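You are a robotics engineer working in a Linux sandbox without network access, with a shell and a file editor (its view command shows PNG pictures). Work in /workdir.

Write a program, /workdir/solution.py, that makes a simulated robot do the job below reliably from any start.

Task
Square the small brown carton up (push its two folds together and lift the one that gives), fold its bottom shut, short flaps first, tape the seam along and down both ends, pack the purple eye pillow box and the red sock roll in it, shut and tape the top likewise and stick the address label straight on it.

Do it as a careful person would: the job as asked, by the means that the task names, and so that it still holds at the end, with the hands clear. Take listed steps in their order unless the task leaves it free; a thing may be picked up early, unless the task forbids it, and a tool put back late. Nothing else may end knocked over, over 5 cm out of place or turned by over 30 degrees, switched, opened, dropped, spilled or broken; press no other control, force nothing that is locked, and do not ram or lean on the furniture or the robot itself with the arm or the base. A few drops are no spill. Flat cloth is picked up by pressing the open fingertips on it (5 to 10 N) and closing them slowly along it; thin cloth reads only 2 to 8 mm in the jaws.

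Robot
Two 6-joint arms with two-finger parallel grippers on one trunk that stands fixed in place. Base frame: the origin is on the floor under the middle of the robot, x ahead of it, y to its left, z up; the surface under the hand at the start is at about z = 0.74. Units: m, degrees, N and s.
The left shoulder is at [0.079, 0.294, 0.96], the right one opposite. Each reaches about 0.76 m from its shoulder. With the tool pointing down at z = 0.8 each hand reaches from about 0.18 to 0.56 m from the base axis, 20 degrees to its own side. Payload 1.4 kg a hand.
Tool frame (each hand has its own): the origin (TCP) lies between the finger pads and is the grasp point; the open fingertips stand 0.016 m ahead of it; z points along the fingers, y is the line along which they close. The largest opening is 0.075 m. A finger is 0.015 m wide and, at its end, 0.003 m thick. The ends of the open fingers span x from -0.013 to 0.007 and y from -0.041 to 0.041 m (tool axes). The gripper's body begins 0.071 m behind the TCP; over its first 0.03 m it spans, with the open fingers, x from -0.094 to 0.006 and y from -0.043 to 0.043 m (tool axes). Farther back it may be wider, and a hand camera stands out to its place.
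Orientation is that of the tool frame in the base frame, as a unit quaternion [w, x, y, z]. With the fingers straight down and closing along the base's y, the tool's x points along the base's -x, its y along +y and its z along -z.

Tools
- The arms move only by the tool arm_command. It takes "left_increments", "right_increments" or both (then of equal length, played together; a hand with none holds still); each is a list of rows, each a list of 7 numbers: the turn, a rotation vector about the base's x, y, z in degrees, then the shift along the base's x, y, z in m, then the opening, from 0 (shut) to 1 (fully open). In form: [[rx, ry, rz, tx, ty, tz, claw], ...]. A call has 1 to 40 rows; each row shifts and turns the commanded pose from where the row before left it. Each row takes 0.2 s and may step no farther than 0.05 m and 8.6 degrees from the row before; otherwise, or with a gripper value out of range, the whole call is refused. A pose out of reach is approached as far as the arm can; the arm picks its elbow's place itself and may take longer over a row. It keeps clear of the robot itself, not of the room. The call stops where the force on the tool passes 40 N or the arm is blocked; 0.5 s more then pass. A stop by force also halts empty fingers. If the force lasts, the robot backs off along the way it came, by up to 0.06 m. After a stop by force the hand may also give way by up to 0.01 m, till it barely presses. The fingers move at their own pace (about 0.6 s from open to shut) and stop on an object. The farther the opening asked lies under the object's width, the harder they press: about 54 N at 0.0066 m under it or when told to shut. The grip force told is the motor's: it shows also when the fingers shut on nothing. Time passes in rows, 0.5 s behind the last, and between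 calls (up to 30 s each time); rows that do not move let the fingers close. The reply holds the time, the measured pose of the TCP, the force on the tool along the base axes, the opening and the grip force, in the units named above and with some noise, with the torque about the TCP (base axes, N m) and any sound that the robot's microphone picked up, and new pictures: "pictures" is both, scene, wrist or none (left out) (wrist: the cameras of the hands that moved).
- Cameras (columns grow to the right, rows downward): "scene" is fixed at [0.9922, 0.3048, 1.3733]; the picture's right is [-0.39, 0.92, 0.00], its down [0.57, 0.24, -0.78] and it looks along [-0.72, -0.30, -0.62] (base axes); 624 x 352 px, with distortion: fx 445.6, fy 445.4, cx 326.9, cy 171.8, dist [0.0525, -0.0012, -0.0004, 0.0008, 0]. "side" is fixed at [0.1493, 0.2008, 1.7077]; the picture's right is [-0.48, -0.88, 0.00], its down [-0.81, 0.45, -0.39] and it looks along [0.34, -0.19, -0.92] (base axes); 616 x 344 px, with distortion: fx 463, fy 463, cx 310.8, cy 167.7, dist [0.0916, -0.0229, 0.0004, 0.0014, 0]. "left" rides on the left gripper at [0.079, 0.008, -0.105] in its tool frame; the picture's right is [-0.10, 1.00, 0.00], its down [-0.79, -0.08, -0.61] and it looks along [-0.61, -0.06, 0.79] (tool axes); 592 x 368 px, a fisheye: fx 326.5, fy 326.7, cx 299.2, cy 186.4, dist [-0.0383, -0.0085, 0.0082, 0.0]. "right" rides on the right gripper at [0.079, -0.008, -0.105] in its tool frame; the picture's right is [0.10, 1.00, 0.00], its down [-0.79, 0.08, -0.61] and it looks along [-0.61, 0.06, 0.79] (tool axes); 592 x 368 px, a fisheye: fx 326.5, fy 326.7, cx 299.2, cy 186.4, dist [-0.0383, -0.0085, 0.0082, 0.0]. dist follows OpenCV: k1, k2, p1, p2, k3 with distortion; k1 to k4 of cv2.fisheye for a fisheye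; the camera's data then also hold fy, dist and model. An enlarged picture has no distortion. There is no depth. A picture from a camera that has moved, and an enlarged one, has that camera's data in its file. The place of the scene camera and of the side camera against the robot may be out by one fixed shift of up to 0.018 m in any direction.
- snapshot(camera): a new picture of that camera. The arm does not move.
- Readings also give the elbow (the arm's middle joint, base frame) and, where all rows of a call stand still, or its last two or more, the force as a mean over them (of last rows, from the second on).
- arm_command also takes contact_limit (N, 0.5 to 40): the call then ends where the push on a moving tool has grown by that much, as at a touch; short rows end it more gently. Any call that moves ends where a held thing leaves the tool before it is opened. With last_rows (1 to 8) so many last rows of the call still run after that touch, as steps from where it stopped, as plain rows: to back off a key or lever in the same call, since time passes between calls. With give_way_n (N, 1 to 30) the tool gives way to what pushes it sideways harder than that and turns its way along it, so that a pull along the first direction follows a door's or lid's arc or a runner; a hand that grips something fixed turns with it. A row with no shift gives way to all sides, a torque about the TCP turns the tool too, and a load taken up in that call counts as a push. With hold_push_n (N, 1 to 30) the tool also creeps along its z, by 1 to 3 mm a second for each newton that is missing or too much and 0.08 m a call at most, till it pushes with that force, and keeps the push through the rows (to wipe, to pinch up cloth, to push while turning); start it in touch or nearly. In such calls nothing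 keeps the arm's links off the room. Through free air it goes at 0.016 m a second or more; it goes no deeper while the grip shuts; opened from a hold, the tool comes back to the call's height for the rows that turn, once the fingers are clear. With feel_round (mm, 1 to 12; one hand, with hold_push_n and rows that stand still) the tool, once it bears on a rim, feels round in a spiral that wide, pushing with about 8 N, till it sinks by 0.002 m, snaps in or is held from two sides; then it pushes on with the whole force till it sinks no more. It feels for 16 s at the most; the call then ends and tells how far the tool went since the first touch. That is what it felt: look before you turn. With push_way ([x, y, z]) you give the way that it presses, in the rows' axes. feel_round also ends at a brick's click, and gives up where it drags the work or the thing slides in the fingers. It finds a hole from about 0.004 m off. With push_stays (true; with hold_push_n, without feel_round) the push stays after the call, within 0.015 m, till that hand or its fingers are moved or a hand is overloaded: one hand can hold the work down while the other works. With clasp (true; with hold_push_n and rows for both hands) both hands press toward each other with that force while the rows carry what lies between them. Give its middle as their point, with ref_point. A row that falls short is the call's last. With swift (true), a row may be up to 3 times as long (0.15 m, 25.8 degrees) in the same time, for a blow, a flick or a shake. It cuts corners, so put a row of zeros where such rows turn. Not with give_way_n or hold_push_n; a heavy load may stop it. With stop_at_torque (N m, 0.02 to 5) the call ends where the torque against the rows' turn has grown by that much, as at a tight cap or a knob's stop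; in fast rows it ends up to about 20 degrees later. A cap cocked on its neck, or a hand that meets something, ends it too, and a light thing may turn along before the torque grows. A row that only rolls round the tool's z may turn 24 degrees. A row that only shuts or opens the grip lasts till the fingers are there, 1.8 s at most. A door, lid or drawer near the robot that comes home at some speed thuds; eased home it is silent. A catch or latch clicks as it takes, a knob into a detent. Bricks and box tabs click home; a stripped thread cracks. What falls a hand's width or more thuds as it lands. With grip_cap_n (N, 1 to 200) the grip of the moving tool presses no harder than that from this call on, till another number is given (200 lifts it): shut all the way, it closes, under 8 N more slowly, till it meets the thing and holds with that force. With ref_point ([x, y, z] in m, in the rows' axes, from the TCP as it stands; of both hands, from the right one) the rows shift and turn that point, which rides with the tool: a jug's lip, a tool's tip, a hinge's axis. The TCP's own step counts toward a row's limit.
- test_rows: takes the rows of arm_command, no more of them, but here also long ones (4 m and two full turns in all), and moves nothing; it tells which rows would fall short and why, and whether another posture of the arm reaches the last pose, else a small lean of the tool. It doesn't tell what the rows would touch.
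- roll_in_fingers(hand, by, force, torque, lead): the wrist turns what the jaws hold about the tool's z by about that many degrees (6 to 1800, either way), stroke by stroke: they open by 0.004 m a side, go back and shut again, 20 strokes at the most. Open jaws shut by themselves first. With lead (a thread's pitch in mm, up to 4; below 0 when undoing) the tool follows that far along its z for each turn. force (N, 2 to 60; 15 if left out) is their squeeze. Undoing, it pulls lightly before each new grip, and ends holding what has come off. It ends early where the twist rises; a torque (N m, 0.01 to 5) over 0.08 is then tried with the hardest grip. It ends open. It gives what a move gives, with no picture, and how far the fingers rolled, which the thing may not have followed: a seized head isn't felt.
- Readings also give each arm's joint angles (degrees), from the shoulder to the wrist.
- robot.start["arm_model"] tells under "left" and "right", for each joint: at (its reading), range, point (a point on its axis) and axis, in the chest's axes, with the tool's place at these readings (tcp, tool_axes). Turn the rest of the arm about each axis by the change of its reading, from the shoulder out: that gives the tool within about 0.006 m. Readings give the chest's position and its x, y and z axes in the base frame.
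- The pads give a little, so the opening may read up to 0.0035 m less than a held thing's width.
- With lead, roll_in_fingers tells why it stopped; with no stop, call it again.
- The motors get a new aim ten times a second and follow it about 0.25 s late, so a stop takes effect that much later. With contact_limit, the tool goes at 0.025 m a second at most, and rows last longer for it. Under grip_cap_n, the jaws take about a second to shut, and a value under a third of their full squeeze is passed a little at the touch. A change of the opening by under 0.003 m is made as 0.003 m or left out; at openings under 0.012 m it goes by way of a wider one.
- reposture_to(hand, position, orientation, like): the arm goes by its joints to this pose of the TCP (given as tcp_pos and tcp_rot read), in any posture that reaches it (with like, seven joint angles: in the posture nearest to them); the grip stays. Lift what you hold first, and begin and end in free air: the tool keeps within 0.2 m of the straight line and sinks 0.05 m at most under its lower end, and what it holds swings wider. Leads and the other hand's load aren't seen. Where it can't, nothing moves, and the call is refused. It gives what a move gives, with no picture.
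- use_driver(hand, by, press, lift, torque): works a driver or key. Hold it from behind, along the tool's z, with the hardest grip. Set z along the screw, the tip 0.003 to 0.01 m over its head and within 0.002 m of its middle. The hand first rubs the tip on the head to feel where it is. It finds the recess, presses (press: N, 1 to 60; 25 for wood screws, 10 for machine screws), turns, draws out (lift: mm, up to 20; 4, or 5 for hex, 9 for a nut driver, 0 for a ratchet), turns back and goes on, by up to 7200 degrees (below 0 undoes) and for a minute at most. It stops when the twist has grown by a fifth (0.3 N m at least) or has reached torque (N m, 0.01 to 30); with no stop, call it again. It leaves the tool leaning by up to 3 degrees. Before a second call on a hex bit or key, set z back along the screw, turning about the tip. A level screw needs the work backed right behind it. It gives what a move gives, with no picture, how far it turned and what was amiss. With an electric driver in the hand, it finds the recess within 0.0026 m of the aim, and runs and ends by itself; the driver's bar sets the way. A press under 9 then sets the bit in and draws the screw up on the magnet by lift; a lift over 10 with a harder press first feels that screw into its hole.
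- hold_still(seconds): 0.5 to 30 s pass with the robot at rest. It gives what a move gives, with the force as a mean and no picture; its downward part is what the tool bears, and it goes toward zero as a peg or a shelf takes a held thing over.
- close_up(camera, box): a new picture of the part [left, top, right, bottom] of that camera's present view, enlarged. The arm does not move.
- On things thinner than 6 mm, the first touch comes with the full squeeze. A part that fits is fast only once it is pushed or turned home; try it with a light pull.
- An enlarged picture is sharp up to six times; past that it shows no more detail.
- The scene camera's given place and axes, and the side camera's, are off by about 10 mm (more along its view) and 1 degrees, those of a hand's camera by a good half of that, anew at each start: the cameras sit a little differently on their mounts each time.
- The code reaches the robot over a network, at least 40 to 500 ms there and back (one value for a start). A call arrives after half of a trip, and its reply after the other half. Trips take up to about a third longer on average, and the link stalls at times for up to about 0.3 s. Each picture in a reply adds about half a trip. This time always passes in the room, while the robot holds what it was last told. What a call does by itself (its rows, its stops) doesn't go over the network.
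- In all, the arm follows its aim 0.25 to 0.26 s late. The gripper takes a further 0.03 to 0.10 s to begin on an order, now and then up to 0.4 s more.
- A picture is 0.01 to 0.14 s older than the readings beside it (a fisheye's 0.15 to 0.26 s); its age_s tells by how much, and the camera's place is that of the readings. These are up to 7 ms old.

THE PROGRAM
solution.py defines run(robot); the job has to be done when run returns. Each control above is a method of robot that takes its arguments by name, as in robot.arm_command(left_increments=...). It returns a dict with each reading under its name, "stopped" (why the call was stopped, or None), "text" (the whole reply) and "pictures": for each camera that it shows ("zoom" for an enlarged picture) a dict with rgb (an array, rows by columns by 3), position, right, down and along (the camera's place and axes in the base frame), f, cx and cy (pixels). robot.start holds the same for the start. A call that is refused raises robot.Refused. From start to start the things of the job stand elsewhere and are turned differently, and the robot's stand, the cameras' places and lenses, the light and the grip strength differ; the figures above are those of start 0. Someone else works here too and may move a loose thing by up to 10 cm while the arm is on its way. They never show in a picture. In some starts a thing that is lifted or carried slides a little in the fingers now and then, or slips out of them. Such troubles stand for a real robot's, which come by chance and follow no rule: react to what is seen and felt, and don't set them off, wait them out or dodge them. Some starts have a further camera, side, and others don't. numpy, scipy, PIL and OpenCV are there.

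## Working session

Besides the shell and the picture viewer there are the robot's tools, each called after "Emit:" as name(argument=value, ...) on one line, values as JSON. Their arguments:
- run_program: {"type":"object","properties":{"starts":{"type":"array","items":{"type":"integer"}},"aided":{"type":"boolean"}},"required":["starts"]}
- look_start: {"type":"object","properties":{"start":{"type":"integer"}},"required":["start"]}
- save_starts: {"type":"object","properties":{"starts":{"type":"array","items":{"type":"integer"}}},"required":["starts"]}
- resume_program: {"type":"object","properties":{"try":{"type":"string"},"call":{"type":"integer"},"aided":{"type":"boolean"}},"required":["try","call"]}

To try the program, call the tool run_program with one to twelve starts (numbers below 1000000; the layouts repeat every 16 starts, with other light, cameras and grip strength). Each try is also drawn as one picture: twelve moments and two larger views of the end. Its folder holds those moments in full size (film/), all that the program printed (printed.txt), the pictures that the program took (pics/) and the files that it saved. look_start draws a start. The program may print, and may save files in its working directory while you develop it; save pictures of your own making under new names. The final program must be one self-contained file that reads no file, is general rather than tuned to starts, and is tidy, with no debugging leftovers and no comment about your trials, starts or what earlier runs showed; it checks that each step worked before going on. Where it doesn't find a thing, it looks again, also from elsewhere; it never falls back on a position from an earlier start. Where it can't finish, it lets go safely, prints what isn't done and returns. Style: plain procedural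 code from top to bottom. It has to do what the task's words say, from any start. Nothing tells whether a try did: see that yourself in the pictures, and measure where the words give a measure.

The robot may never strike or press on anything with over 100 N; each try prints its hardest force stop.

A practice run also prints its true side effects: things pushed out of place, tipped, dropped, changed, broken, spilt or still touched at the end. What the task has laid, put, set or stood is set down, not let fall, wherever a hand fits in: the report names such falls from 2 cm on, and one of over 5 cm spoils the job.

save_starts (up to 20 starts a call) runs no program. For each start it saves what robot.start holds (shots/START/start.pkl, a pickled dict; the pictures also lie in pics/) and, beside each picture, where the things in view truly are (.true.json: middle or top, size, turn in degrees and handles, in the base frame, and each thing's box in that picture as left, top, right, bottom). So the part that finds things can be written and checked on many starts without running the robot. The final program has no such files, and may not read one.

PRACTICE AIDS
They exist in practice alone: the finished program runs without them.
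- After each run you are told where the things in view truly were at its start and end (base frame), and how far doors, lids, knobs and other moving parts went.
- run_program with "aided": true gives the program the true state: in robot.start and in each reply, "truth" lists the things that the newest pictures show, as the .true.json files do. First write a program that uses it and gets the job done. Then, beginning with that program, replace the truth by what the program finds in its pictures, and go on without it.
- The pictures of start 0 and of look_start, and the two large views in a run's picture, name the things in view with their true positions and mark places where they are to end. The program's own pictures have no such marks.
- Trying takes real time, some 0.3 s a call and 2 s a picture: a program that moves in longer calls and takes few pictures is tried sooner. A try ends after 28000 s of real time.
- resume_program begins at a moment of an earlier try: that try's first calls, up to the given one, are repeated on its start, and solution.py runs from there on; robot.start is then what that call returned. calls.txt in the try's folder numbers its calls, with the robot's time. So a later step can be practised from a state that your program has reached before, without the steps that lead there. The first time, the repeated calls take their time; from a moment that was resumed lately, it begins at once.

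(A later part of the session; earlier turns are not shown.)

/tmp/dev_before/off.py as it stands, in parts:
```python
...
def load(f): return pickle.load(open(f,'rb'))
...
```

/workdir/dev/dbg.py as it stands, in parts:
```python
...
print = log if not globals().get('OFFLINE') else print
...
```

```bash
cd /workdir; cat s.sh r.sh; cat dev/x50.py dev/dbg.py; cut -c1-220 runs/120_start120/log.txt | head -150
```

```text
#!/bin/bash
# s.sh NNN : one-line summaries + troubles of that run
cd /workdir; for d in runs/$1_start*; do echo "## ${d#runs/} L$((${d##*start} % 16)) $(grep '^== [a-z0-9]* t ' $d/log.txt | tail -1 | cut -d' ' -f2-4)"; grep -E "RETRY|Not done|CRASH|  ! " $d/log.txt | grep -v "heard: snap$" | cut -c1-${W:-150} | head -${N:-8}; done
#!/bin/bash
# r.sh xNN run state : build with RUN/N0 set from the log of that run; prints the call to resume from
cd /workdir; n=$(grep "^== $3 " runs/$2/log.txt | tail -1 | awk '{print $NF}'); ./b.sh $1; echo "RUN='$2'; N0=$n; STATE='$3'" >> solution.py; echo "resume $2 $n"
TAGS='ready clear stood shut1 tape1 turned box sock shut2 tape2 label back'.split()
RUN=None; LAST='back'; STOP=7; FROM=None
_run,_begin=run,begin
def staged(tag,step):
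    def f():
        stage(tag,step)
        if tag in ('tape1','tape2','label','sock'):
            Image.fromarray(np.hstack([v['pic']['rgb'] for v in S['views']]+([S['far']] if 'tape' in tag else []))).save(f'z_{tag}.png')
    return f
def begin(robot):
    if RUN:
        load_state(robot,RUN+'/'+STATE); S['n0']=N0; S['nt']=0; S.setdefault('home',S['items']['gun'])
        if STATE.startswith('trouble'): let_go()
    else: _begin(Seen(robot))
@guarded
def run(robot):
    first=TAGS.index(FROM) if FROM else TAGS.index(dict(long='shut1').get(STATE,STATE))+1 if RUN else 0
    STEPS[:]=[(what,staged(tag,step)) for tag,(what,step) in list(zip(TAGS,STEPS))[first:TAGS.index(LAST)+1]]
    _run(robot)


# ---- development helpers
import pickle, time
from PIL import Image
np.set_printoptions(precision=4, suppress=True, linewidth=200)
def shot(name, cam, box=None):
    r = S['robot'].snapshot(camera=cam) if box is None else S['robot'].close_up(camera=cam, box=[int(b) for b in box])
    p = dict(list(r['pictures'].values())[0])
    Image.fromarray(p['rgb']).save(f'z_{name}.png')
    S['truth'] = r.get('truth')
    pickle.dump(dict(pic=p, reply={k: v for k, v in S['reply'].items() if k != 'pictures'}, truth=r.get('truth')), open(f'z_{name}.pkl', 'wb'))
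    return p
def cam0(cam):
    if 'cams' not in S: S['cams'] = {}
    if cam not in S['cams']:
        S['cams'][cam] = S['robot'].start.get('pictures', {}).get(cam) or S['robot'].snapshot(camera=cam)['pictures'][cam]
    return S['cams'][cam]
def zoom(name, cam, centre, half):
    p = cam0(cam); T = camera_pose(p)
    c = project(p, T, np.array(centre, float)); h = half * p['f'] / np.linalg.norm(np.array(centre) - T[:3, 3])
    H, W = p['rgb'].shape[:2]
    return shot(name, cam, [max(0, c[0] - h), max(0, c[1] - h), min(W, c[0] + h), min(H, c[1] + h)])
def truth(name):
    for t in S.get('truth') or []:
        if t['name'].endswith(name): return t
def angles():
    out = []
    for t in S.get('truth') or []:
        n = t['name'].replace('small brown carton', 'C')
        if 'now' in t: out.append(''.join(w[0] for w in n.split()[1:]) + '=%.0f' % t['now'])
        elif n == 'C': out.insert(0, 'C %s yaw %s tilt %s' % (t['centre'], t['yaw'], t['tilt']))
    return ' '.join(out[:1] + sorted(out[1:]))
def say(tag, *hands):
    r = S['reply']
    for h in hands:
        M, G = tool(h), S['goal'][h]
        print(tag, h[0], 't', r['time'], 'p', M[:3, 3], 'err', ((M[:3, 3] - G[:3, 3]) * 1000).round(1), round(gap(M, G)[1], 1), 'F', r[h + '_wrist_force'], 'w', r[h + '_grip_width'], 'm %.0f' % joints(h, M)[1], (r['stopped'] or '')[:90])
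def log(*a):
    with open('log.txt', 'a') as f: f.write(' '.join(str(x) for x in a) + '\n')
print = log if not globals().get('OFFLINE') else print

def true_place():
    S['truth'] = S['robot'].start['truth']
    b = truth('back wall'); c = truth('back top flap')['centre']; a = truth('left wall')['centre']
    d = np.array(a) - b['centre']; yaw = math.degrees(math.atan2(d[1], d[0])) - 90
    m = np.array(b['centre']) + unit(d * (1, 1, 0)) * 0.075
    return vec(m[0], m[1], yaw)
def save_state(name='state'):
    pickle.dump({k: v for k, v in S.items() if k not in ('robot', 'views', 'cams')} | {'reply': {k: v for k, v in S['reply'].items() if k != 'pictures'}}, open(name + '.pkl', 'wb'))

def load_state(robot, path):
    S.clear(); S.update(pickle.load(open('/workdir/runs/' + path + '.pkl', 'rb'))); S['robot'] = Seen(robot)
    if 'left_tcp_pos' in robot.start: S['reply'] = robot.start
    S.setdefault('push', {h: (TIP, np.zeros(3)) for h in SIGN}); S.setdefault('weight', {h: (TIP, np.zeros(3)) for h in SIGN})
    S.setdefault('heard',[]); S.setdefault('looking',set()); S.setdefault('astray',set()); S.setdefault('held', {h: None for h in SIGN})
    if 'drag' not in S:
        S['drag'] = {}; S['lead'] = {}; S['told'] = {}; take_stock(SIGN)
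def draw_fit(v, slabs, C=None, inner=True, name=None):
    C = v['C'] if C is None else C
    im = v['pic']['rgb'].copy(); hid = v['hidden'] > 0; im[hid] = im[hid] // 4 * 3 + np.uint8([0, 0, 50])
    e = find_edges(v, C, slabs, 3)
    if e:
        for f, n, o, w in zip(e['found'], e['normal'], e['offset'], e['weight']):
            u = f - n * o; cv2.circle(im, (int(round(u[0])), int(round(u[1]))), 1, (0, 255, 0) if w > 0 and abs(o) < 1.8 else (255, 0, 0), -1)
    if name: Image.fromarray(im).save(f'z_{name}.png')
    return im
def keep_view(name, hand):
    v = look(hand); Image.fromarray(v['pic']['rgb']).save(f'z_{name}.png')
    pickle.dump(dict(pic=dict(v['pic']), C=v['C'], T=v['T'], q=v['q'], hand=hand), open(f'z_{name}.pkl', 'wb')); return v
def keep_zoom(name, hand, centre, half, aspect=0.65):
    p = cam0(hand); C = tool(hand) @ mount(hand, S['errors'][hand]); c = project(p, C, np.array(centre, float)); h = half * p['f'] / np.linalg.norm(centre - C[:3, 3])
    box = [int(x) for x in (max(0, c[0] - h), max(0, c[1] - h * aspect), min(591, c[0] + h), min(367, c[1] + h * aspect))]
    z = dict(list(S['robot'].close_up(camera=hand, box=box)['pictures'].values())[0]); Image.fromarray(z['rgb']).save(f'z_{name}.png')
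    N = tool(hand) ; told = read_pose(S['reply'], hand) @ mount(hand, np.zeros(18))
    pickle.dump(dict(pic=z, C=C @ inv(told) @ camera_pose(z), T=N, hand=hand), open(f'z_{name}.pkl', 'wb'))
ROLLER_=vec(0.141,-0.0495,0)
NAMES=['front','left','back','right']
def true_carton(tr=None, quiet=True):
    """(T, skew, flaps) from the truth of the scene and side cameras."""
    if tr is None:
        tr = []
        for cam in ('scene', 'side'):
            try: tr += S['robot'].snapshot(camera=cam).get('truth') or []
            except Exception: pass
        S['truth'] = list({t['name']: t for t in tr}.values())
    d = {t['name'].replace('small brown carton ', ''): t for t in tr}
    old = S.get('carton') or dict(T=np.eye(4), skew=90, flaps=np.zeros(8))
    skew = d['left wall']['now'] if 'left wall' in d else 180 - d['back wall']['now'] if 'back wall' in d else old['skew']
    flaps = np.array(old['flaps'], float); A, B = [], []
    names = [f'{n} {e} flap' for e in ('bottom', 'top') for n in NAMES]
    for k, n in enumerate(names):
        if n in d: flaps[k] = d[n]['now']
    sl = carton_slabs(np.eye(4), skew, flaps)
    for k, n in enumerate(names):
        if n in d:
            T, h = sl[4 + k]; A += [apply(T, (0, 0, -h[2])), T[:3, 3]]; B += [d[n]['pivot'], d[n]['centre']]
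    for k, n in ((0, 'small brown carton'), (1, 'left wall'), (2, 'back wall'), (3, 'right wall')):
        if n in d: A.append(sl[k][0][:3, 3]); B.append(d[n]['centre'])
    A, B = np.array(A), np.array(B); u, _, v = np.linalg.svd((B - B.mean(0)).T @ (A - A.mean(0)))
    R = u @ np.diag([1, 1, np.linalg.det(u @ v)]) @ v; T = pose(R, B.mean(0) - R @ A.mean(0))
    if not quiet: print('fit', np.abs(apply(T, A) - B).max().round(4), len(A))
    return dict(T=T, skew=skew, flaps=flaps)
def tell(tag):
    c = true_carton(); T = c['T']
    print(tag, 't', S['reply']['time'], 'at', T[:3, 3].round(3), 'x', T[:3, 0].round(2), 'z', T[:3, 2].round(2), 'skew', round(c['skew'], 1), c['flaps'].round(0)); return c
def true_things():
    for t in S['truth']:
        for key, name in (('tape gun', 'gun'), ('sock roll', 'sock'), ('pillow box', 'box'), ('feeder', 'feeder')):
            if t['name'].endswith(key):
                S['things'][name] = [(pose(turn(EZ, t['yaw']), t['centre']), np.array(t['size']) / 2)]
        if t['name'].endswith('address label') and t['centre'][2] < 0.82:
            S['things']['label'] = [(pose(turn(EZ, t['yaw']), t['centre']), vec(0.038, 0.057, 0.002))]
        if t['name'].endswith('leaflet'):
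            S['things']['leaflet'] = [(pose(turn(EZ, t['yaw'] + 90) @ turn(EY, 20), vec(*t['centre']) + (-0.035, 0, 0)), vec(0.012, 0.21, 0.145))]
class Spy:
    def __init__(s, robot): s.r = robot; s.start = robot.start; s.Refused = getattr(robot, 'Refused', None); s.n = 0
    def __getattr__(s, k):
        f = getattr(s.r, k)
        def g(**a):
            out = f(**a); s.n += 1
            odd = [l for l in out['text'].split('\n') if l.strip() and not l.startswith(('time:', 'left_', 'right_', 'chest ', 'left joints', 'right joints', 'stops so far'))]
            odd = [l for l in odd if not re.match(r'heard: rip\W*$', l.strip())]
            if odd and k not in ('snapshot', 'close_up'): print('  !', s.n, out.get('time'), ' | '.join(odd)[:300])
            return out
        return g
def rel(tag):
    c=tell(tag); T=c['T']
    for h in SIGN:
        M=inv(T)@tool(h); w=S['reply'][h+'_grip_width']/2
        print('    ',h[0],(apply(M,[(0.007,-w,0.015),(0.007,w,0.015)])*1000).round(0).astype(int).tolist(),'err',((tool(h)[:3,3]-S['goal'][h][:3,3])*1000).round(0),round(gap(tool(h),S['goal'][h])[1],1),'F',S['reply'][h+'_wrist_force'])
def know_carton():
    note_carton(**tell('see')); true_things()
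def rel2(tag):
    c=true_carton(); T=c['T']; s=f"{tag} z {T[2,3]:.3f} pitch {math.degrees(math.asin(-T[2,2])):.0f} yaw {math.degrees(math.asin(-T[0,0])):.0f} roll {math.degrees(math.asin(T[2,0])):.0f} sk {c['skew']:.0f}"
    for h in SIGN:
        M=inv(T)@tool(h); w=S['reply'][h+'_grip_width']/2
        s+=f" {h[0]} {(apply(M,[(0.007,-w,0.015),(0.007,w,0.015)])*1000).round(0).astype(int).ravel()} ln{math.degrees(math.acos(abs(M[0,2]))):.0f} e{((tool(h)[:3,3]-S['goal'][h][:3,3])*1000).round(0).astype(int)} F{np.round(S['reply'][h+'_wrist_force']).astype(int)}"
    print(s); return T
def dev_leaflet(): S['things']['leaflet']=[(pose(turn(EY,20),(S['mat'][0]+0.245,S['mat'][1],0.87)),vec(0.012,0.3,0.145))]; S['things'].pop('clutter',None)
def trace(stage, aims):
    if S.get('quiet'): return
    c_=true_carton(); print(np.round(stage,3),c_['T'][:3,3].round(3),round(c_['skew']),c_['flaps'].round(0),[(S['lead'][h].round(0).astype(int).tolist(),((tool(h)[:3,3]-aims[h][0][:3,3])*1000).round(0).astype(int).tolist()) for h in aims])
    if S.get('film'): zoom(S['film'],'scene',c_['T'][:3,3]+(0,0,0.08),0.14); S['film']+=1
def trace_gun(F,H,st):
    if S.get('quiet'): return
    G=inv(F)@tool('right')@inv(H); r=apply(G,ROLLER); T=S['carton']['T']; c=true_carton(); c['T']=gauge()@c['T']; t=truth('tape gun'); A=F[:3,:3]
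    print(np.round(st,3),'roller',(r*1000).round(0),'g',round(math.degrees(math.atan2(-G[0,0],-G[2,0]))),'F',(np.array(S['reply']['right_wrist_force'])@A).round(0),'C',((c['T'][:3,3]-T[:3,3])@A*1000).round(0),c['flaps'][4*upper_end():][:4].round(0),'slip',t and ((apply(inv(F)@gauge(),t['centre'])-G[:3,3])*1000).round(0))
def true_gun():
    true_carton(); t=truth('tape gun') or dict(yaw=60,centre=(0.479,-0.463,0.769)); note_gun(pose(turn(EZ,t['yaw']),t['centre']))
def peek(h,target,eye,name=None):
    best=[]
    for roll in range(0,360,20):
        z=unit(target-eye); C=pose(turn(z,roll)@aim(z,EZ+0.01*EX)@turn(EX,-14),eye); T=C@inv(mount(h,S['errors'][h])); q,m=joints(h,T)
        if m>5: best.append((min(m/20,clearance(h,q)/0.03),roll,T))
    b=max(best); travel(h,b[2],1.0); shot(name or h,h)
def lab(tag,D):
    c=true_carton(); t=truth('address label')
    print(tag,t and ((apply(inv(D),t['centre'])*1000).round(),round((t['yaw']+90-math.degrees(math.atan2(D[1,0],D[0,0]))+180)%360-180,1),t['tilt'],t['foot_top_z']),[(apply(inv(D),apply(tool(h),(0,0,0.016)))*1000).round().tolist() for h in SIGN],'C',((c['T']-S['carton']['T'])[:3,3]*1000).round())
def dump_views(name, views, **more):
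    pickle.dump(dict(views=[dict(hand=v['hand'],pic=dict(v['pic']),widths=v['widths'],other=v['other']) for v in views],state={k: v for k, v in S.items() if k not in ('robot','views','cams','reply','snaps','fresh')},**more),open(f'v_{name}.pkl','wb'))
class Seen(Spy):
    def __getattr__(s,k):
        f=Spy.__getattr__(s,k)
        def g(**a):
            out=f(**a)
            for t in out.get('truth') or []: S.setdefault('known',{})[t['name']]=t
            if k=='snapshot': S['snaps']=S.get('snaps',[])[-1:]+[out.get('truth') or []]; S['fresh']={t['name']:t for l in S['snaps'] for t in l}
            return out
        return g

def known(name):
    for k,t in S.get('known',{}).items():
        if k.endswith(name): return t
def yaw_of(T): return math.degrees(math.atan2(T[1,0],T[0,0]))
def gauge(): return S.get('gauge',np.eye(4))
def set_gauge(a):
    if not known('back wall'): return
    b = known('back wall'); d = np.array(known('left wall')['centre']) - b['centre']; m = np.array(b['centre']) + unit(d * (1, 1, 0)) * 0.075
    S['gauge']=pose(turn(EZ,a[2]),(a[0],a[1],0))@inv(pose(turn(EZ,math.degrees(math.atan2(d[1], d[0])) - 90),(m[0],m[1],0)))
    print('place',np.round(a,3),'gauge',(np.array(a[:2])-m[:2]).round(3),round(yaw_of(S['gauge']),1),'mat',S['mat'])
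def tell_item(name):
    t=known(dict(gun='tape gun',sock='sock roll',box='pillow box',label='address label')[name]); T=S['items'][name]; s=f'{name} {T[:2,3].round(3)} {yaw_of(T):.0f} {S["why"]}'
    if t:
        E=inv(gauge()@pose(turn(EZ,t['yaw']+90*(name!='gun')),t['centre']))@T; s+=f" off {(E[:3,3]*1000).round().astype(int)} {(yaw_of(E)+90)%180-90:.1f} tilt {t['tilt']}"
    print(s)
def tell_carton(views, share, target):
    c=S['carton']; s=f"see t {S['reply']['time']:.0f} mid {middle().round(3)} hd {heading(c['T']):.1f} sk {c['skew']:.1f} sh {share:.2f} {c['flaps'][4*upper_end():][:4].astype(int)}"; true=None
    if S.get('fresh'):
        try:
            true=true_carton(list(S['fresh'].values())); E=gauge()@true['T']
            s+=f" | off {((middle()-np.mean([b[0][:3,3] for b in carton_slabs(E,true['skew'],true['flaps'])[:4]],0))*1000).round().astype(int)} {gap(c['T'],E)[1]:.1f} sk {true['skew']:.0f} {true['flaps'][4*upper_end():][:4].round().astype(int)}"
        except Exception as e: s+=' no truth'
    S['seen']=S.get('seen',0)+1; print(S['seen'],s); dump_views('c%02d'%S['seen'],views,true=true)

import traceback
def stage(name, f):
    t=time.time(); f(); print('==',name,'t',round(S['reply']['time']),'real',round(time.time()-t),'call',S['robot'].n+S.get('n0',0)); save_state(name)
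def guarded(f):
    def run(robot):
        try: f(robot)
        except Trouble as e: print('TROUBLE',e,[(x.name,x.lineno) for x in traceback.extract_tb(e.__traceback__)][2:]); save_state('trouble')
        except Exception as e: print('CRASH',repr(e),[(x.name,x.line) for x in traceback.extract_tb(e.__traceback__)][-2:])
    return run

def folds(tag):
    c=true_carton(); T=gauge()@c['T']; a=math.radians(c['skew']); lf=apply(T,(0.11,-0.075,0)); rf=apply(T,(-0.11-0.15*math.cos(a),-0.075+0.15*math.sin(a),0)); A=np.array([T[:3,0]*(1,1,0),EZ])
    print(tag,'sk',round(c['skew']),'lift',round(math.degrees(math.asin(-T[2,0]))),'lf',(lf*1000).round().astype(int)[1:],'L',(A@(tip('left')-lf)*1000).round().astype(int),'R',(A@(tip('right')-rf)*1000).round().astype(int),[(A@S['reply'][h+'_wrist_force']).round().astype(int).tolist() for h in SIGN])
def trace_pack(h,T):
    if not globals().get('TRACE'): return
    F=seam(); c=true_carton(); E=gauge()@c['T']; M=tool(h); name,K=S['held'][h]; t=truth(dict(sock='sock roll',box='pillow box')[name])
    print('  aim',(apply(inv(F),T[:3,3])*1000).round(),'z',(F[:3,:3].T@T[:3,2]).round(2),'x',(F[:3,:3].T@T[:3,0]).round(2),'err',((M-T)[:3,3]@F[:3,:3]*1000).round(),round(gap(M,T)[1],1),'m',round(joints(h,T)[1]),'C',((E-S['carton']['T'])[:3,3]@F[:3,:3]*1000).round(),c['flaps'][4:].round(),'it',t and ((apply(gauge(),t['centre'])-(M@inv(K))[:3,3])@F[:3,:3]*1000).round())
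    S['k']=S.get('k',0)+1
    if S['k']>2: zoom('d%d'%S['k'],'scene',F[:3,3]+(0,0,0.08),0.17)
def tell_shift(name,view,G,x):
    S['nh']=S.get('nh',0)+1; dump_views('h%02d%s'%(S['nh'],name),[view],G=G,item=name)
    t=[t for t in (S.get('snaps') or [[]])[-1] if t['name'].endswith(dict(gun='tape gun',sock='sock roll',box='pillow box',label='address label')[name])]
    print('   shift',S['nh'],name,(x*1000).round(),S['why'],t and (apply(inv(G)@gauge(),t[0]['centre'])*1000).round())
def tell_trouble(e):
    print('RETRY t',round(S['reply']['time']),'call',S['robot'].n+S.get('n0',0),e,[x.name for x in traceback.extract_tb(e.__traceback__)][3:])
    S['nt']=S.get('nt',0)+1; save_state('trouble%d'%S['nt']); print('== trouble%d'%S['nt'],S['robot'].n+S.get('n0',0))
    if globals().get('STOP') and S['nt']>=STOP: raise KeyError('stop')
def trace_fold(st,hands):
    if not globals().get('TRACE'): return
    F=seam(); A=F[:3,:3]; T0=S['carton']['T']; c=true_carton(); E=gauge()@c['T']; Fn=E@inv(T0)@F
    print(st,'C',((Fn-F)[:3,3]@A*1000).round().astype(int),round(heading(E),1),c['flaps'][4*upper_end():][:4].round().astype(int),'' if upper_end() else c['flaps'][4::2].round().astype(int),round(math.degrees(math.asin(Fn[2,1]))),*[f"{h[0]} {(apply(inv(Fn)@tool(h),inner_finger(h))*1000).round().astype(int)} e{((tip(h)-apply(S['goal'][h],TIP))@A*1000).round().astype(int)}" for h in hands])
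place [ 0.432 -0.018  7.448] gauge [ 0.003 -0.006] -0.6 mat [ 0.448 -0.016]
bench 0.4 [ 0.443 -0.05  20.   ] False
== ready t 99 real 115 call 42
  spot gun 0.73 (array([ 0.435, -0.47 ]), 48)
gun [ 0.435 -0.429] 6 0.65/0.99 off [2 1 0] 0.3 tilt 0
   shift 1 gun [-2. -2.] 0.98/0.72 [-2. -1.  0.]
   shift 2 gun [7. 0.] 0.94/0.67 [-2. -1.  0.]
took gun 1.04 0.0217 [0. 0. 0.]
  spot sock 0.76 (array([ 0.335, -0.345]), 12)
sock [ 0.334 -0.276] 12 0.52/1.00 off [1 1 0] -2.0 tilt 0
   shift 3 sock [-1.  0.] 0.55/1.00 [1. 1. 0.]
   shift 4 sock [-1. -0.] 0.57/1.00 [1. 1. 0.]
   shift 5 sock [ 2. -2.] 0.61/0.98 [4. 0. 1.]
took sock 0.72 0.0522 [ 2.3 -0.   0. ]
  spot box 0.78 (array([0.31 , 0.295]), -113)
box [0.337 0.269] -113 0.83/1.00 off [1 0 0] -0.2 tilt 0
   shift 6 box [-2.  1.] 0.84/0.94 [ 1. -0.  0.]
   shift 7 box [-2.  0.] 0.90/1.00 [ 1. -0.  0.]
   shift 8 box [-3.  0.] 0.92/0.86 [ 0. -1.  1.]
took box 1.02 0.0514 [-3.  0.  0.]
== clear t 177 real 89 call 89
1 see t 186 mid [ 0.429 -0.019  0.746] hd 7.1 sk 2.0 sh 0.93 [0 0 0 0] | off [-2 -1  0] 0.4 sk 2 [0 0 0 0]
2 see t 213 mid [ 0.44  -0.046  0.746] hd 22.2 sk 2.0 sh 0.88 [0 0 0 0] | off [-2  0  0] 0.4 sk 2 [0 0 0 0]
104 sk 106 lift 0 lf [137 744] L [ 89 163] R [-6 -2] [[-1, -2], [-2, 2]]
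3 see t 270 mid [ 0.425 -0.004  0.805] hd 22.1 sk 55.7 sh 0.88 [0 0 0 0] | off [-1 -1 -1] 0.2 sk 56 [0 0 0 0]
138.0 sk 135 lift 0 lf [153 743] L [ 86 165] R [-10  -5] [[-1, -2], [-5, 8]]
4 see t 324 mid [0.403 0.053 0.818] hd 20.2 sk 92.2 sh 0.95 [0 0 0 0] | off [-1  0  0] 0.3 sk 92 [0 0 0 0]
stand up 0.57 left (-30, 1, -0.035, 34) [ 0.425  -0.1     0.8668]
5 see t 358 mid [ 0.421 -0.094  0.867] hd 43.9 sk 81.5 sh 0.79 [0 0 0 0] | off [ 0 -1  0] 0.3 sk 84 [0 0 0 0]
== stood t 358 real 189 call 174
6 see t 362 mid [ 0.427 -0.104  0.867] hd 43.4 sk 72.1 sh 0.62 [-3 -6 -3 12] | off [  6 -12   0] 0.8 sk 84 [0 0 0 0]
  rated 0.9
7 see t 412 mid [ 0.406 -0.108  0.867] hd 48.2 sk 86.3 sh 0.44 [-3 93 -3 78] | off [-3 -1  1] 2.4 sk 87 [22 95 -2 77]
8 see t 418 mid [ 0.404 -0.11   0.867] hd 47.4 sk 86.0 sh 0.65 [-3 93 -3 78] | off [-4 -3  1] 1.5 sk 87 [22 95 -2 77]
  rated 1.08
RETRY t 453 call 235 a long flap jams ['shut_end', 'fold_long', 'turn_flap']
== trouble1 235
9 see t 484 mid [ 0.413 -0.1    0.867] hd 43.8 sk 89.9 sh 0.64 [36 93  0 84] | off [-4  1  0] 0.5 sk 87 [34 95  0 82]
  rated 1.07
10 see t 544 mid [ 0.422 -0.098  0.867] hd 43.7 sk 86.8 sh 0.76 [54 90 48 90] | off [-1 -1  0] 0.2 sk 88 [53 95 49 89]
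== shut1 t 544 real 75 call 291
11 see t 548 mid [ 0.428 -0.101  0.867] hd 43.8 sk 82.5 sh 0.65 [54 90 48 90] | off [ 5 -4  0] 0.1 sk 88 [53 95 49 89]
tape 0.62 -50 [  0.624   0.964   1.037   0.732   0.04   50.     56.    322.5     0.      0.052]
gun [ 0.436 -0.471] 50 0.68/0.97 off [-1 -1  0] 1.9 tilt 0
   shift 9 gun [2. 2.] 0.90/0.37 [1. 1. 0.]
   shift 10 gun [2. 1.] 0.96/0.32 [1. 1. 0.]
took gun 1.03 0.022 [0.  0.  7.5]
  slid gun [-0.5  0.   0.5] 0.022
  ! 353 639.2 heard: rip, rip
  ! 369 665.7 heard: snap, rip
[ 0.124 -0.056 53.    -4.     0.   ] roller [133.  -2. -54.] g 53 F [5. 1. 0.] C [ 0.  3. -1.] [90. 95. 90. 90.] slip [-1. -6.  3.]
  ! 373 669.9 heard: snap
heard ['rip', 'rip', 'rip', 'rip', 'rip', 'rip', 'rip', 'rip', 'rip', 'rip', 'rip', 'rip', 'rip', 'rip', 'snap', 'rip', 'snap'] (0.124, np.float64(-0.056), 40)
12 see t 709 mid [ 0.418 -0.097  0.867] hd 43.9 sk 90.0 sh 0.69 [90 90 90 90] | off [-4  1  1] 0.2 sk 88 [90 95 90 90]
  tape seen ['1.00/1.00', '1.00/0.77', '1.00/1.00', '1.00/1.00', '1.00/1.00', '0.55/1.00'] 0.12716621 0.019686807
RETRY t 713 call 390 the tape does not lie along the seam and down both ends ['tape_end']
== trouble2 390
13 see t 731 mid [ 0.424 -0.104  0.867] hd 43.8 sk 81.6 sh 0.67 [93 90 78 90] | off [ 2 -6  1] 0.3 sk 88 [90 95 90 90]
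tape 0.61 -50 [  0.608   0.964   1.037   0.734   0.04   50.     50.    307.5    -0.003   0.052]
gun [ 0.44  -0.468] 53 0.68/0.96 off [0 0 0] 2.1 tilt 0
   shift 11 gun [2. 2.] 0.92/0.38 [0. 0. 0.]
   shift 12 gun [2. 0.] 0.97/0.32 [0. 0. 0.]
took gun 1.03 0.022 [0. 0. 2.]
  slid gun [0.  0.  2.5] 0.022
[ 0.124 -0.056 53.    -4.     0.   ] roller [127.  -1. -55.] g 53 F [ 3.  2. -1.] C [-5. -2. -1.] [90. 95. 90. 90.] slip [ 2. -3.  5.]
  ! 473 851.5 heard: snap
heard ['rip', 'rip', 'rip', 'rip', 'rip', 'rip', 'rip', 'rip', 'rip', 'rip', 'rip', 'rip', 'rip', 'rip', 'rip', 'rip', 'snap'] (0.124, np.float64(-0.056), 40)
14 see t 892 mid [ 0.42  -0.101  0.867] hd 44.1 sk 90.0 sh 0.70 [90 90 90 90] | off [-5 -1  1] 0.2 sk 88 [90 95 90 90]
  tape seen ['1.00/1.00', '1.00/0.73', '1.00/1.00', '1.00/1.00', '1.00/1.00', '0.69/1.00'] 0.11424138 0.4832858
== tape1 t 896 real 257 call 491
15 see t 940 mid [ 0.429 -0.036  0.867] hd 6.9 sk 90.0 sh 0.60 [90 90 90 90] | off [-2 -7  0] 3.7 sk 88 [90 95 90 90]
16 see t 980 mid [ 0.435 -0.036  0.867] hd 4.8 sk 90.0 sh 0.66 [90 90 90 90] | off [-1 -5  0] 2.5 sk 88 [90 95 90 90]
roll 0.37 [ 0.4598 -0.0337  0.8185]
17 see t 1026 mid [ 0.456 -0.039  0.818] hd 5.5 sk 90.0 sh 0.86 [0 0 0 0] | off [-1 -2  0] 0.1 sk 88 [ 7  1  1 -1]
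stand up 0.95 left (30, -1, 0, 26) [0.425  0.01   0.7925]
18 see t 1058 mid [0.429 0.003 0.792] hd 42.1 sk 90.0 sh 0.62 [0 0 0 0] | off [ 0 -1  0] 0.3 sk 88 [ 4  1  1 -1]
== turned t 1058 real 165 call 560
19 see t 1062 mid [0.431 0.001 0.792] hd 42.3 sk 90.0 sh 0.64 [0 0 0 0] | off [ 1 -3  0] 0.1 sk 88 [ 4  1  1 -1]
box [0.311 0.298] 68 0.84/1.00 off [2 1 0] 0.1 tilt 0
   shift 13 box [ 80. -43.] 0.86/0.89 [ 76. -40.   0.]
box [0.38  0.357] 69 0.86/0.74 off [5 0 0] 0.6 tilt 0
box [0.38  0.357] 68 0.78/1.00 off [ 5 -1  0] -0.1 tilt 0
RETRY t 1081 call 575 the box cannot be gripped where it lies ['<lambda>', 'pack', 'take']
== trouble3 575
20 see t 1100 mid [0.429 0.004 0.792] hd 42.6 sk 90.0 sh 0.68 [0 0 0 0] | off [ 0 -1  0] 0.2 sk 88 [ 4  1  1 -1]
  spot box 0.68 (array([0.31 , 0.395]), 68)
box [0.378 0.355] 69 0.81/1.00 off [2 0 0] 0.6 tilt 0
   shift 14 box [ 0. -2.] 0.83/0.72 [-2. -0.  0.]
   shift 15 box [ 1. -0.] 0.79/0.74 [-2. -0.  0.]
   shift 16 box [-1. -0.] 0.80/0.61 [-3. -0.  1.]
took box 0.53 0.0514 [-0.8 -0.   0. ]
box [0.312 0.395] -112 0.83/1.00 off [ 5 -2  0] 0.1 tilt 0
   shift 17 box [ 0. -0.] 0.84/0.99 [ 5. -2.  0.]
   shift 18 box [-1. -2.] 0.90/0.98 [ 5. -2.  0.]
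   shift 19 box [-3.  0.] 0.91/0.84 [ 3. -1.  3.]
took box 0.25 0.0514 [-3.  0.  0.]
   shift 20 box [-3.  0.] 0.93/0.88 [-1. -1.  3.]
  slid box [0. 0. 0.] 0.0514
  inside box 2704
== box t 1182 real 93 call 629
21 see t 1187 mid [0.43  0.004 0.792] hd 41.7 sk 90.0 sh 0.62 [0 0 0 0] | off [ 0 -1  0] 0.7 sk 88 [ 4  1  1 -1]
sock [ 0.335 -0.346] 12 0.50/1.00 off [1 3 0] -2.4 tilt 0
   shift 21 sock [1. 2.] 0.56/1.00 [1. 3. 0.]
   shift 22 sock [0. 1.] 0.58/1.00 [1. 3. 0.]
   shift 23 sock [ 2. -2.] 0.62/0.97 [2. 1. 1.]
took sock 0.25 0.0525 [ 2.3 -0.   0. ]
   shift 24 sock [ 2. -2.] 0.63/0.98 [ 4.  1. -0.]
  slid sock [0. 0. 0.] 0.0525
  inside sock 2186
== sock t 1243 real 57 call 662
22 see t 1248 mid [0.428 0.002 0.792] hd 41.5 sk 90.0 sh 0.61 [0 0 0 0] | off [ 1 -1  0] 0.6 sk 88 [ 4  1  1 -1]
  rated 1.17
  ! 678 1270.9 stopped in row 2 (left hand): the force on the tool passed its limit at 43 N (the readings are from after the stop); the commanded pose is now the measured one
RETRY t 1271 call 678 a move was stopped in row 2 (left hand): the force on the tool passed its limit at 43 N (the readings are from  ['shut_end', 'fold_short', 'follow', 'move']
== trouble4 678
  realign left True [0.016 3.076]
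  realign right True [0.01  3.773]
23 see t 1300 mid [0.426 0.003 0.792] hd 42.0 sk 90.0 sh 0.74 [ 6 -3  0  3] | off [ 0 -1  0] 0.3 sk 88 [4 2 1 2]
  rated 1.17
  ! 705 1319.7 stopped in row 2 (left hand): the force on the tool passed its limit at 43 N (the readings are from after the stop); the commanded pose is now the measured one
RETRY t 1320 call 705 a move was stopped in row 2 (left hand): the force on the tool passed its limit at 43 N (the readings are from  ['shut_end', 'fold_short', 'follow', 'move']
== trouble5 705
  realign left True [0.014 2.437]
  realign right True [0.01  3.573]
24 see t 1348 mid [0.424 0.005 0.792] hd 41.7 sk 90.0 sh 0.81 [6 0 0 3] | off [ 1 -1  0] 0.2 sk 88 [4 2 1 2]
  rated 1.17
  ! 734 1370.4 stopped in row 2 (left hand): the force on the tool passed its limit at 41 N (the readings are from after the stop); the commanded pose is now the measured one
RETRY t 1370 call 734 a move was stopped in row 2 (left hand): the force on the tool passed its limit at 41 N (the readings are from  ['shut_end', 'fold_short', 'follow', 'move']
== trouble6 734
  realign left True [0.014 2.371]
  realign right True [0.011 3.454]
25 see t 1399 mid [0.422 0.007 0.792] hd 41.2 sk 90.0 sh 0.67 [3 0 0 3] | off [ 0 -1  0] 0.1 sk 88 [4 2 1 2]
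  rated 1.17
  ! 761 1419.0 stopped in row 2 (left hand): the force on the tool passed its limit at 42 N (the readings are from after the stop); the commanded pose is now the measured one
RETRY t 1419 call 761 a move was stopped in row 2 (left hand): the force on the tool passed its limit at 42 N (the readings are from  ['shut_end', 'fold_short', 'follow', 'move']
== trouble7 761
  realign left True [0.012 1.992]
  realign right True [0.009 3.471]
26 see t 1448 mid [0.42  0.009 0.792] hd 40.8 sk 90.0 sh 0.78 [ 6 -3  0  3] | off [ 1 -1  0] 0.0 sk 88 [4 2 1 2]
  rated 1.17
  ! 788 1467.4 stopped in row 2 (left hand): the force on the tool passed its limit at 41 N (the readings are from after the stop); the commanded pose is now the measured one
RETRY t 1467 call 788 a move was stopped in row 2 (left hand): the force on the tool passed its limit at 41 N (the readings are from  ['shut_end', 'fold_short', 'follow', 'move']
== trouble8 788
Not done, as a move was stopped in row 2 (left hand): the force on the tool passed its limit at 41 N (the readings are from : folding the top shut, taping the top, sticking the label on, putting the gun back.
  realign left True [0.012 2.18 ]
  realign right True [0.011 3.672]
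gun [ 0.445 -0.464] 54 0.69/0.96 off [ 0 -1  0] 2.0 tilt 0
home free 1.35
gun [ 0.447 -0.462] 55 0.70/0.97 off [ 3 -1  0] 2.4 tilt 0
   shift 25 gun [2. 2.] 0.47/0.74 [-3.  1.  0.]
```

```bash
cd /workdir; python3 - <<'E'
import json,glob
f=sorted(glob.glob('shots/*/pics/*scene*.true.json'))[0]
d=json.load(open(f))
d=d if isinstance(d,list) else d.get('things',d)
for t in d:
    if 'carton' in t['name'] and ('front' in t['name'] or 'left' in t['name']): print(t)
E
for d in runs/11[5-6]_start* runs/120_start*; do echo -n "${d#runs/} "; grep -A1 "^roll" $d/log.txt | grep see | sed 's/.*sk//' | tr '\n' ' '; grep -B1 "== turned" $d/log.txt | grep see | sed 's/.*sk//' | tr '\n' ' '; grep -B1 "== stood" $d/log.txt | grep see | sed 's/.*sk//' | tr '\n' ' '; echo; done
```

```text
{'name': 'small brown carton front bottom flap', 'centre': [0.351, 0.015, 0.742], 'handles': [[0.321, 0.051, 0.742]], 'moves': 'turns', 'axis': [0.0, 1.0, 0.0], 'pivot': [0.389, 0.015, 0.742], 'now': 0.0, 'shut_open': [90.0, 0.0], 'box': [303, 178, 384, 219]}
{'name': 'small brown carton left bottom flap', 'centre': [0.355, 0.05, 0.748], 'handles': [[0.325, 0.026, 0.749]], 'moves': 'turns', 'axis': [0.0, -1.0, 0.03], 'pivot': [0.393, 0.05, 0.748], 'now': 0.0, 'shut_open': [90.0, 0.0], 'box': [304, 176, 384, 219]}
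{'name': 'small brown carton left wall', 'centre': [0.44, 0.05, 0.748], 'moves': 'turns', 'axis': [-1.0, 0.0, 0.0], 'pivot': [0.44, -0.025, 0.749], 'now': 2.0, 'shut_open': [90.0, 0.0], 'box': [280, 197, 374, 256]}
{'name': 'small brown carton left top flap', 'centre': [0.525, 0.05, 0.748], 'handles': [[0.555, 0.05, 0.748]], 'moves': 'turns', 'axis': [0.0, 1.0, -0.03], 'pivot': [0.487, 0.05, 0.748], 'now': 0.0, 'shut_open': [90.0, 0.0], 'box': [261, 228, 354, 288]}
{'name': 'small brown carton front top flap', 'centre': [0.529, 0.015, 0.742], 'handles': [[0.559, 0.015, 0.742]], 'moves': 'turns', 'axis': [0.0, -1.0, 0.0], 'pivot': [0.491, 0.015, 0.742], 'now': 0.0, 'shut_open': [90.0, 0.0], 'box': [225, 232, 353, 291]}
115_start100  87 [1 1 1 0]  87 [0 1 1 0]  87 [0 0 0 0] 
115_start101  87 [90 90 90 90]  87 [1 1 1 0]  87 [0 0 0 0] 
115_start102  87 [0 0 0 0] 
115_start103  88 [1 1 1 0]  88 [1 1 1 0]  88 [0 0 0 0] 
115_start108  84 [0 0 0 0] 
115_start109  87 [90 90 90 90]  87 [1 1 1 0]  83 [1 0 1 0] 
115_start110  88 [1 1 1 0]  88 [1 1 1 0]  87 [0 0 1 0] 
115_start111  87 [1 1 0 0]  87 [1 1 0 0]  85 [0 0 0 0] 
115_start96  87 [1 1 1 0]  87 [0 1 1 0]  86 [0 0 1 0] 
115_start97  87 [90 91 90 90]  87 [-1  1  1  0]  83 [0 0 1 0] 
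115_start98  87 [1 1 1 0]  87 [1 1 1 0]  87 [0 0 1 0] 
115_start99  87 [1 1 1 0]  87 [1 1 1 0]  88 [0 0 0 0] 
116_start103  87 [90 90 90 90]  87 [1 1 1 0]  88 [0 0 0 0] 
116_start104  87 [1 1 1 0]  87 [1 1 1 0]  86 [0 0 1 0] 
116_start105  87 [90 90 90 90]  87 [2 1 1 0]  85 [0 0 1 0] 
116_start106  87 [1 1 1 0]  87 [1 1 1 0]  80 [1 0 0 0] 
116_start107  87 [1 1 1 0]  87 [0 1 1 0]  83 [0 0 0 0] 
116_start108  88 [1 1 0 0]  88 [1 1 0 0]  83 [0 0 0 0] 
116_start117  87 [1 1 0 0]  87 [1 1 0 0]  88 [0 0 1 0] 
116_start118  87 [1 1 1 0]  87 [1 1 1 0]  86 [0 0 1 0] 
120_start120  88 [ 7  1  1 -1]  88 [ 4  1  1 -1]  84 [0 0 0 0] 
120_start121  87 [90 90 90 90]  87 [1 1 0 0]  82 [0 0 1 0] 
120_start122  88 [0 1 1 0]  88 [0 1 1 0]  87 [1 1 1 0] 
120_start123  87 [1 1 1 0]  87 [1 1 1 0]  84 [0 0 1 0] 
120_start124  87 [1 1 1 0]  87 [1 1 1 0]  82 [0 0 1 0] 
120_start125  88 [90 90 90 90]  88 [1 1 1 0]  86 [0 0 1 0] 
120_start126  87 [1 1 1 0]  87 [1 1 1 0]  87 [0 0 1 0] 
120_start127  87 [90 90 90 90]  87 [0 1 1 0]  82 [0 0 0 0] 
120_start128  87 [90 90 90 90]  87 [1 1 1 0]  82 [0 0 1 0] 
120_start129  88 [90 90 90 90]  87 [-1  2  1  1]  82 [0 0 1 0] 
120_start130  87 [1 1 1 0]  87 [1 1 1 0]  81 [0 0 1 0] 
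120_start131  87 [90 90 90 90]  87 [-1  1  1  0]  82 [0 0 0 0] 
```

```bash
cd /workdir; cat dev/e_find.py
```

```text
# ---------------------------------------------------------------- finding the loose things
# Each thing's frame has x along its length and z up. The gun's x runs from the handle to the roller,
# the label's from its free end to its far end.

def brick(*half):
    return block(*[(-h, h) for h in half])


def disc(x, y, radius, zs):
    return [(x + radius * math.cos(a), y + radius * math.sin(a), z) for a in np.arange(16) * math.pi / 8 for z in zs]


SHAPES = dict(box=[("purple", brick(0.0625, 0.026, 0.018)), ("light", block((-0.038, 0.038), (-0.017, 0.017), (0.018,)))],
              sock=[("wool", brick(0.058, 0.013, 0.008) + brick(0.047, 0.026, 0.009) + brick(0.047, 0.015, 0.02)),
                    ("light", block((-0.02, 0.02), (-0.022, 0.022), (0.018,)))],
              gun=[("red", block((-0.153, -0.029), (-0.029, -0.004), (-0.014, 0.014))),
                   ("orange", disc(0.0355, 0.009, 0.0545, (-0.023, 0.025))), ("red", disc(0.0355, 0.009, 0.037, (0.027,)))],
              label=[("dark", block((-0.033, 0.085), (-0.06, 0.06), (-0.075, -0.001))), ("light", block((-0.057, 0.057), (-0.038, 0.038), (0,)))])
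BULK = dict(box=[((0, 0, 0), (0.0625, 0.026, 0.018))], sock=[((0, 0, 0), (0.058, 0.026, 0.02))],
            gun=[((0.0355, 0.009, 0), (0.05, 0.05, 0.029)), ((-0.09, -0.0165, 0), (0.063, 0.014, 0.016)), ((0.12, -0.04, 0), (0.033, 0.022, 0.027))],
            label=[((0.026, 0, -0.038), (0.059, 0.06, 0.037)), ((0, 0, 0), (0.057, 0.038, 0.001))])
HANDS = dict(gun="right", sock="right", box="left", label="left")
LEVELS = dict(box=0.018, sock=0.02, gun=0.029, label=0.075)


def colours(view):
    """For each colour of the things, how much each pixel speaks for it or against it; 0 where the arms hide it."""
    if "colours" not in view:
        red, blue = (view["tint"] - S["brown"][view["hand"]]).transpose(2, 0, 1)
        bright = cv2.GaussianBlur(view["pic"]["rgb"], (0, 0), 0.7).max(2).astype(np.float32)
        grey = np.minimum(0.2 - np.abs(red + 0.22), 0.25 - np.abs(blue - 0.35)) / 0.05
        dark = np.minimum((0.53 - bright / np.percentile(bright[view["hidden"] == 0], 75)) / 0.08, grey)
        found = dict(purple=np.minimum((blue - 0.55) / 0.12, (0.22 - np.abs(red)) / 0.06), red=(red - 0.38) / 0.15,
                     orange=np.minimum((-0.22 - blue) / 0.12, (0.55 - red) / 0.1), dark=dark)
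        found["light"] = -0.5 * np.clip(np.max(list(found.values()), 0), 0, 1)
        found.update(card=np.maximum(4 * view["like"] - 1.2, found["orange"]), paper=1 - 4 * view["like"], wool=found["red"])
        view["colours"] = {name: np.clip(c, -0.6, 1) * (1 - view["hidden"]) for name, c in found.items()}
    return view["colours"]


def paint(outlines, size):
    """For each pixel, one more than the number of the last outline that covers it."""
    canvas = np.zeros(size[::-1], np.uint8)
    for k, outline in outlines:
        cv2.fillConvexPoly(canvas, cv2.convexHull((outline * 16).astype(np.int32)), k + 1, shift=4)
    return canvas


def likeness(views, parts, T=np.eye(4)):
    """How much the pixels speak for convex parts at T, how many of their coloured ones show, and how many they have."""
    total = np.zeros(3)
    for view in views:
        outlines = [np.clip(project(view["pic"], view["C"], apply(T, points)), -200, 800) for _, points in parts]
        low = np.vstack(outlines).min(0).astype(int) - 1
        names = list(dict.fromkeys(colour for colour, _ in parts))
        canvas = paint([(names.index(colour), o - low) for (colour, _), o in zip(parts, outlines)], np.vstack(outlines).max(0).astype(int) + 2 - low)
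        (u, v), (rows, columns) = np.maximum(low, 0), view["hidden"].shape
        within = canvas[v - low[1]:max(0, rows - low[1]), u - low[0]:max(0, columns - low[0])]
        window = np.s_[v:v + within.shape[0], u:u + within.shape[1]]
        for k, colour in enumerate(names, 1):
            total[0] += colours(view)[colour][window][within == k].sum()
            if colour != "light":
                total[1:] += (1 - view["hidden"][window][within == k]).sum(), np.count_nonzero(canvas == k)
    return total


def shows(views, parts, T, least=0.35):
    speaks, shown, covered = likeness(views, parts, T)
    S["why"] = "%.2f/%.2f" % (speaks / max(shown, 1), shown / max(covered, 1))  # dev
    return speaks > least * shown and shown > 0.3 * covered


def climb(worth, x, steps, halvings):
    """Moves the numbers x to where they are worth the most, in ever smaller steps."""
    x, best = np.array(x, float), worth(x)
    for k in range(halvings):
        moves = [s * d / 2 ** k for d in np.diag(steps) for s in (1, -1)]
        for _ in range(12):
            last = best
            for d in moves:
                value = worth(x + d)
                if value > best:
                    x, best = x + d, value
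            if best == last:
                break
    return best, x


def spot(views, name, near=None):
    """The pose of a thing that lies on the table, within 0.14 m of near if that is given; None where it does not show."""
    z = TABLE + LEVELS[name]
    x, y = np.meshgrid(np.arange(0.1, 0.9, CELL), np.arange(-0.8, 0.8, CELL), indexing="ij")
    possible = (x > S["mat"][0] - 0.2) & (x < 0.78) & (np.abs(y - S["mat"][1] - 0.2 * SIGN[HANDS[name]]) < 0.42)
    if near is not None:
        possible &= np.hypot(x - near[0, 3], y - near[1, 3]) < 0.14
    for view in views:
        gun = [apply(S["items"]["gun"], points) for _, points in SHAPES["gun"] if "gun" in S["items"]]
        colours(view)["wool"] = colours(view)["red"] * ~grow(hull_mask(view["pic"], view["C"], gun), 6)
    maps = []
    for colour, points in SHAPES[name]:
        laid = [level_map(view, colours(view)[colour], z + 0.7 * np.max(points, 0)[2]) for view in views]
        maps.append((sum(c * shown for c, shown in laid) / np.maximum(sum(shown for _, shown in laid), 1)).astype(np.float32))
    starts = []
    for yaw in range(-90, 90 if name in ("box", "sock") else 270, 12):
        canvas = paint(enumerate((np.array(points) @ turn(EZ, yaw).T)[:, 1::-1] / CELL + 40 for _, points in SHAPES[name]), (81, 81))
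        total = possible * sum(cv2.filter2D(m, -1, (canvas == k).astype(np.float32)) for k, m in enumerate(maps, 1))
        starts.append((x.flat[total.argmax()], y.flat[total.argmax()], yaw))

    def placed(p):
        return pose(turn(EZ, p[2]), (p[0], p[1], z))

    def worth(p):
        return likeness(views, SHAPES[name], placed(p))[0]

    rough = max((climb(worth, p, (0.008, 0.008, 6), 1) for p in sorted(starts, key=worth)[-5:]), key=lambda found: found[0])
    T = placed(climb(worth, rough[1], (0.004, 0.004, 3), 4)[1])
    return T if shows(views, SHAPES[name], T) else None


def bulk(name, T):
    return [(T @ pose(np.eye(3), centre), vec(*half)) for centre, half in BULK[name]]


def note_item(name, T):
    S["items"][name], S["things"][name] = T, bulk(name, T)


def search(names):
    """Looks over the table, from more and more places, till these things are found."""
    looks = (-0.09, 0.3, 0), (0.04, 0.4, 20), (-0.1, 0.45, -20), (0.05, 0.22, 0), (-0.08, 0.08, 0), (0.12, 0.4, -25)
    for hand in SIGN:
        wanted, views = [name for name in names if HANDS[name] == hand], []
        for k, (x, y, turned) in enumerate(looks):
            if not wanted:
                break
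            try:
                views.append(watch(hand, vec(S["mat"][0] + x, S["mat"][1] + SIGN[hand] * y, TABLE), 0.4, 60, SIGN[hand] * turned))
            except Trouble:
                continue
            for name in list(wanted) if k else []:
                T = spot(views, name)
                if T is not None:
                    note_item(name, T)
                    wanted.remove(name)
        if wanted:
            raise Trouble(f"the {wanted[0]} is not to be seen")


def locate(name):
    """Takes a close look at a thing, following it where it no longer lies as it was last seen."""
    for k, turned in enumerate((0, 30, -30, 0, 30, -30)):
        near = S["items"][name]
        target = apply(near, dict(gun=(-0.02, 0, 0)).get(name, (0, 0, 0)))
        T = spot([watch(HANDS[name], target, 0.27 + 0.05 * (name == "gun") + 0.04 * (k % 3), 62, turned)], name, near)
        if T is not None:
            note_item(name, T)
            tell_item(name)  # dev
            if np.linalg.norm((T - near)[:3, 3]) < 0.025:
                return T
        elif k in (1, 3):
            search([name])
    raise Trouble(f"the {name} is not to be seen well")


def survey():
    """Notes the leaflet that stands behind the mat, what may lie behind that, and the things of the job."""
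    x, y = S["mat"]
    S["things"]["leaflet"] = [(pose(turn(EY, 20), (x + 0.235, y + 0.05, 0.873)), vec(0.012, 0.28, 0.145))]
    search(list(HANDS))
    behind = max(x + 0.27, max(box_corners(slab)[:, 0].max() for name in HANDS for slab in S["things"][name]) + 0.02)
    S["things"]["clutter"] = [(pose(np.eye(3), (behind + 0.15, y, TABLE)), vec(0.15, 0.7, 0.15))]


def flap_contrast(view, slabs, k):
    """How clearly the picture shows card that ends at the three free edges of a flap."""
    (T, half), eye, t, total = slabs[4 + k], view["C"][:3, 3], np.linspace(-0.9, 0.9, 18)[:, None], 0
    for way, out in ((EX, EZ), (EZ, EX), (EZ, -EX)):
        points = apply(T, (t * way + out) * half)
        at, inner = (project(view["pic"], view["C"], p) for p in (points, points - 0.005 * T[:3, :3] @ out))
        along = np.gradient(at, axis=0)
        length = np.linalg.norm(along, axis=1)
        normal = along[:, ::-1] * (1, -1) / length[:, None]
        normal *= np.sign(((at - inner) * normal).sum(1))[:, None]
        far = np.linalg.norm(points - eye, axis=1)
        shown = cast(slabs[:4 + k] + slabs[5 + k:], eye, (points - eye) / far[:, None]) > far - 0.002
        shown &= (at > 4).all(1) & (at < np.array(view["hidden"].shape[::-1]) - 5).all(1) & (sample(view["hidden"], at) < 0.1)
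        if shown.sum() > 3:
            tones = np.array([sample(view["tone"], at + d * normal)[shown].mean(0) for d in (-3, -1.5, 0, 1.5, 3)])
            step = np.linalg.norm(tones[2:] - tones[:-2], axis=1).max()
            card = sample(view["like"], at - 4 * normal)[shown].mean()
            total += (min(step, 0.5) * min(1, 2 * card) - 0.1) * length[shown].sum()
    return total


def fit_carton(views, guesses, loose, free):
    """The guess that suits the pictures best, the carton's pose, skew and flaps, and whether they show it clearly."""
    skew, flaps = S["carton"]["skew"], S["carton"]["flaps"].copy()

    def placed(T, x):
        centre = T[:3, 3] * (1, 1, 0)
        return pose(turn(EZ, x[2]), centre + (x[0], x[1], 0)) @ shifted(T, -centre), x[3] if loose else skew, flaps

    def panels(T, x):
        return [("card", box_corners(slab)) for slab in carton_slabs(*placed(T, x))]

    def contrast(k, angle):
        flaps[k] = angle
        slabs = carton_slabs(*placed(guesses[best], x))
        return sum(flap_contrast(view, slabs, k) for view in views) * (1 - abs(angle - S["carton"]["flaps"][k]) / 220)

    found = [climb(lambda x: likeness(views, panels(T, x))[0], (0, 0, 0, skew), (0.02, 0.02, 6, 12), 3) for T in guesses]
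    best = int(np.argmax([worth for worth, _ in found]))
    x = found[best][1]
    for reaches in ((10, 6, 4), (6, 4, 3)):
        for k in free:
            flaps[k] = max(range(-6, 136 if k % 2 else 94, 3), key=lambda angle: contrast(k, angle))
        x, share = fit_edges(views, lambda x: (carton_slabs(*placed(guesses[best], x)), [v["C"] for v in views]), x, (0.01, 0.01, 4, 6), reaches)
    S["share"] = share  # dev
    return best, placed(guesses[best], x), shows(views, panels(guesses[best], x), np.eye(4), 0.5) * share


def see_carton(*guesses, loose=False, free=()):
    """Looks at the carton with both hands and notes how it lies; returns which guess was right.

    A guess is a pose of the carton, which may be off by a shift and a turn on the table.
    A loose carton may be skewed, and the free flaps may stand at any angle.
    """
    for turned in (0, 25, -25, 10):
        target = middle() + 0.01 * EZ
        try:
            S["views"] = [watch(hand, target, 0.38, 55, SIGN[hand] * turned) for hand in SIGN]
        except Trouble:
            withdraw()
            continue
        best, state, clear = fit_carton(S["views"], guesses or [S["carton"]["T"]], loose, free)
        if clear > 0.25:
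            note_carton(*state)
        tell_carton(S["views"], clear, target)  # dev
        if clear > 0.5 and np.linalg.norm((middle() - target)[:2]) < 0.06:
            return best
    raise Trouble("the carton does not lie as it should")
```

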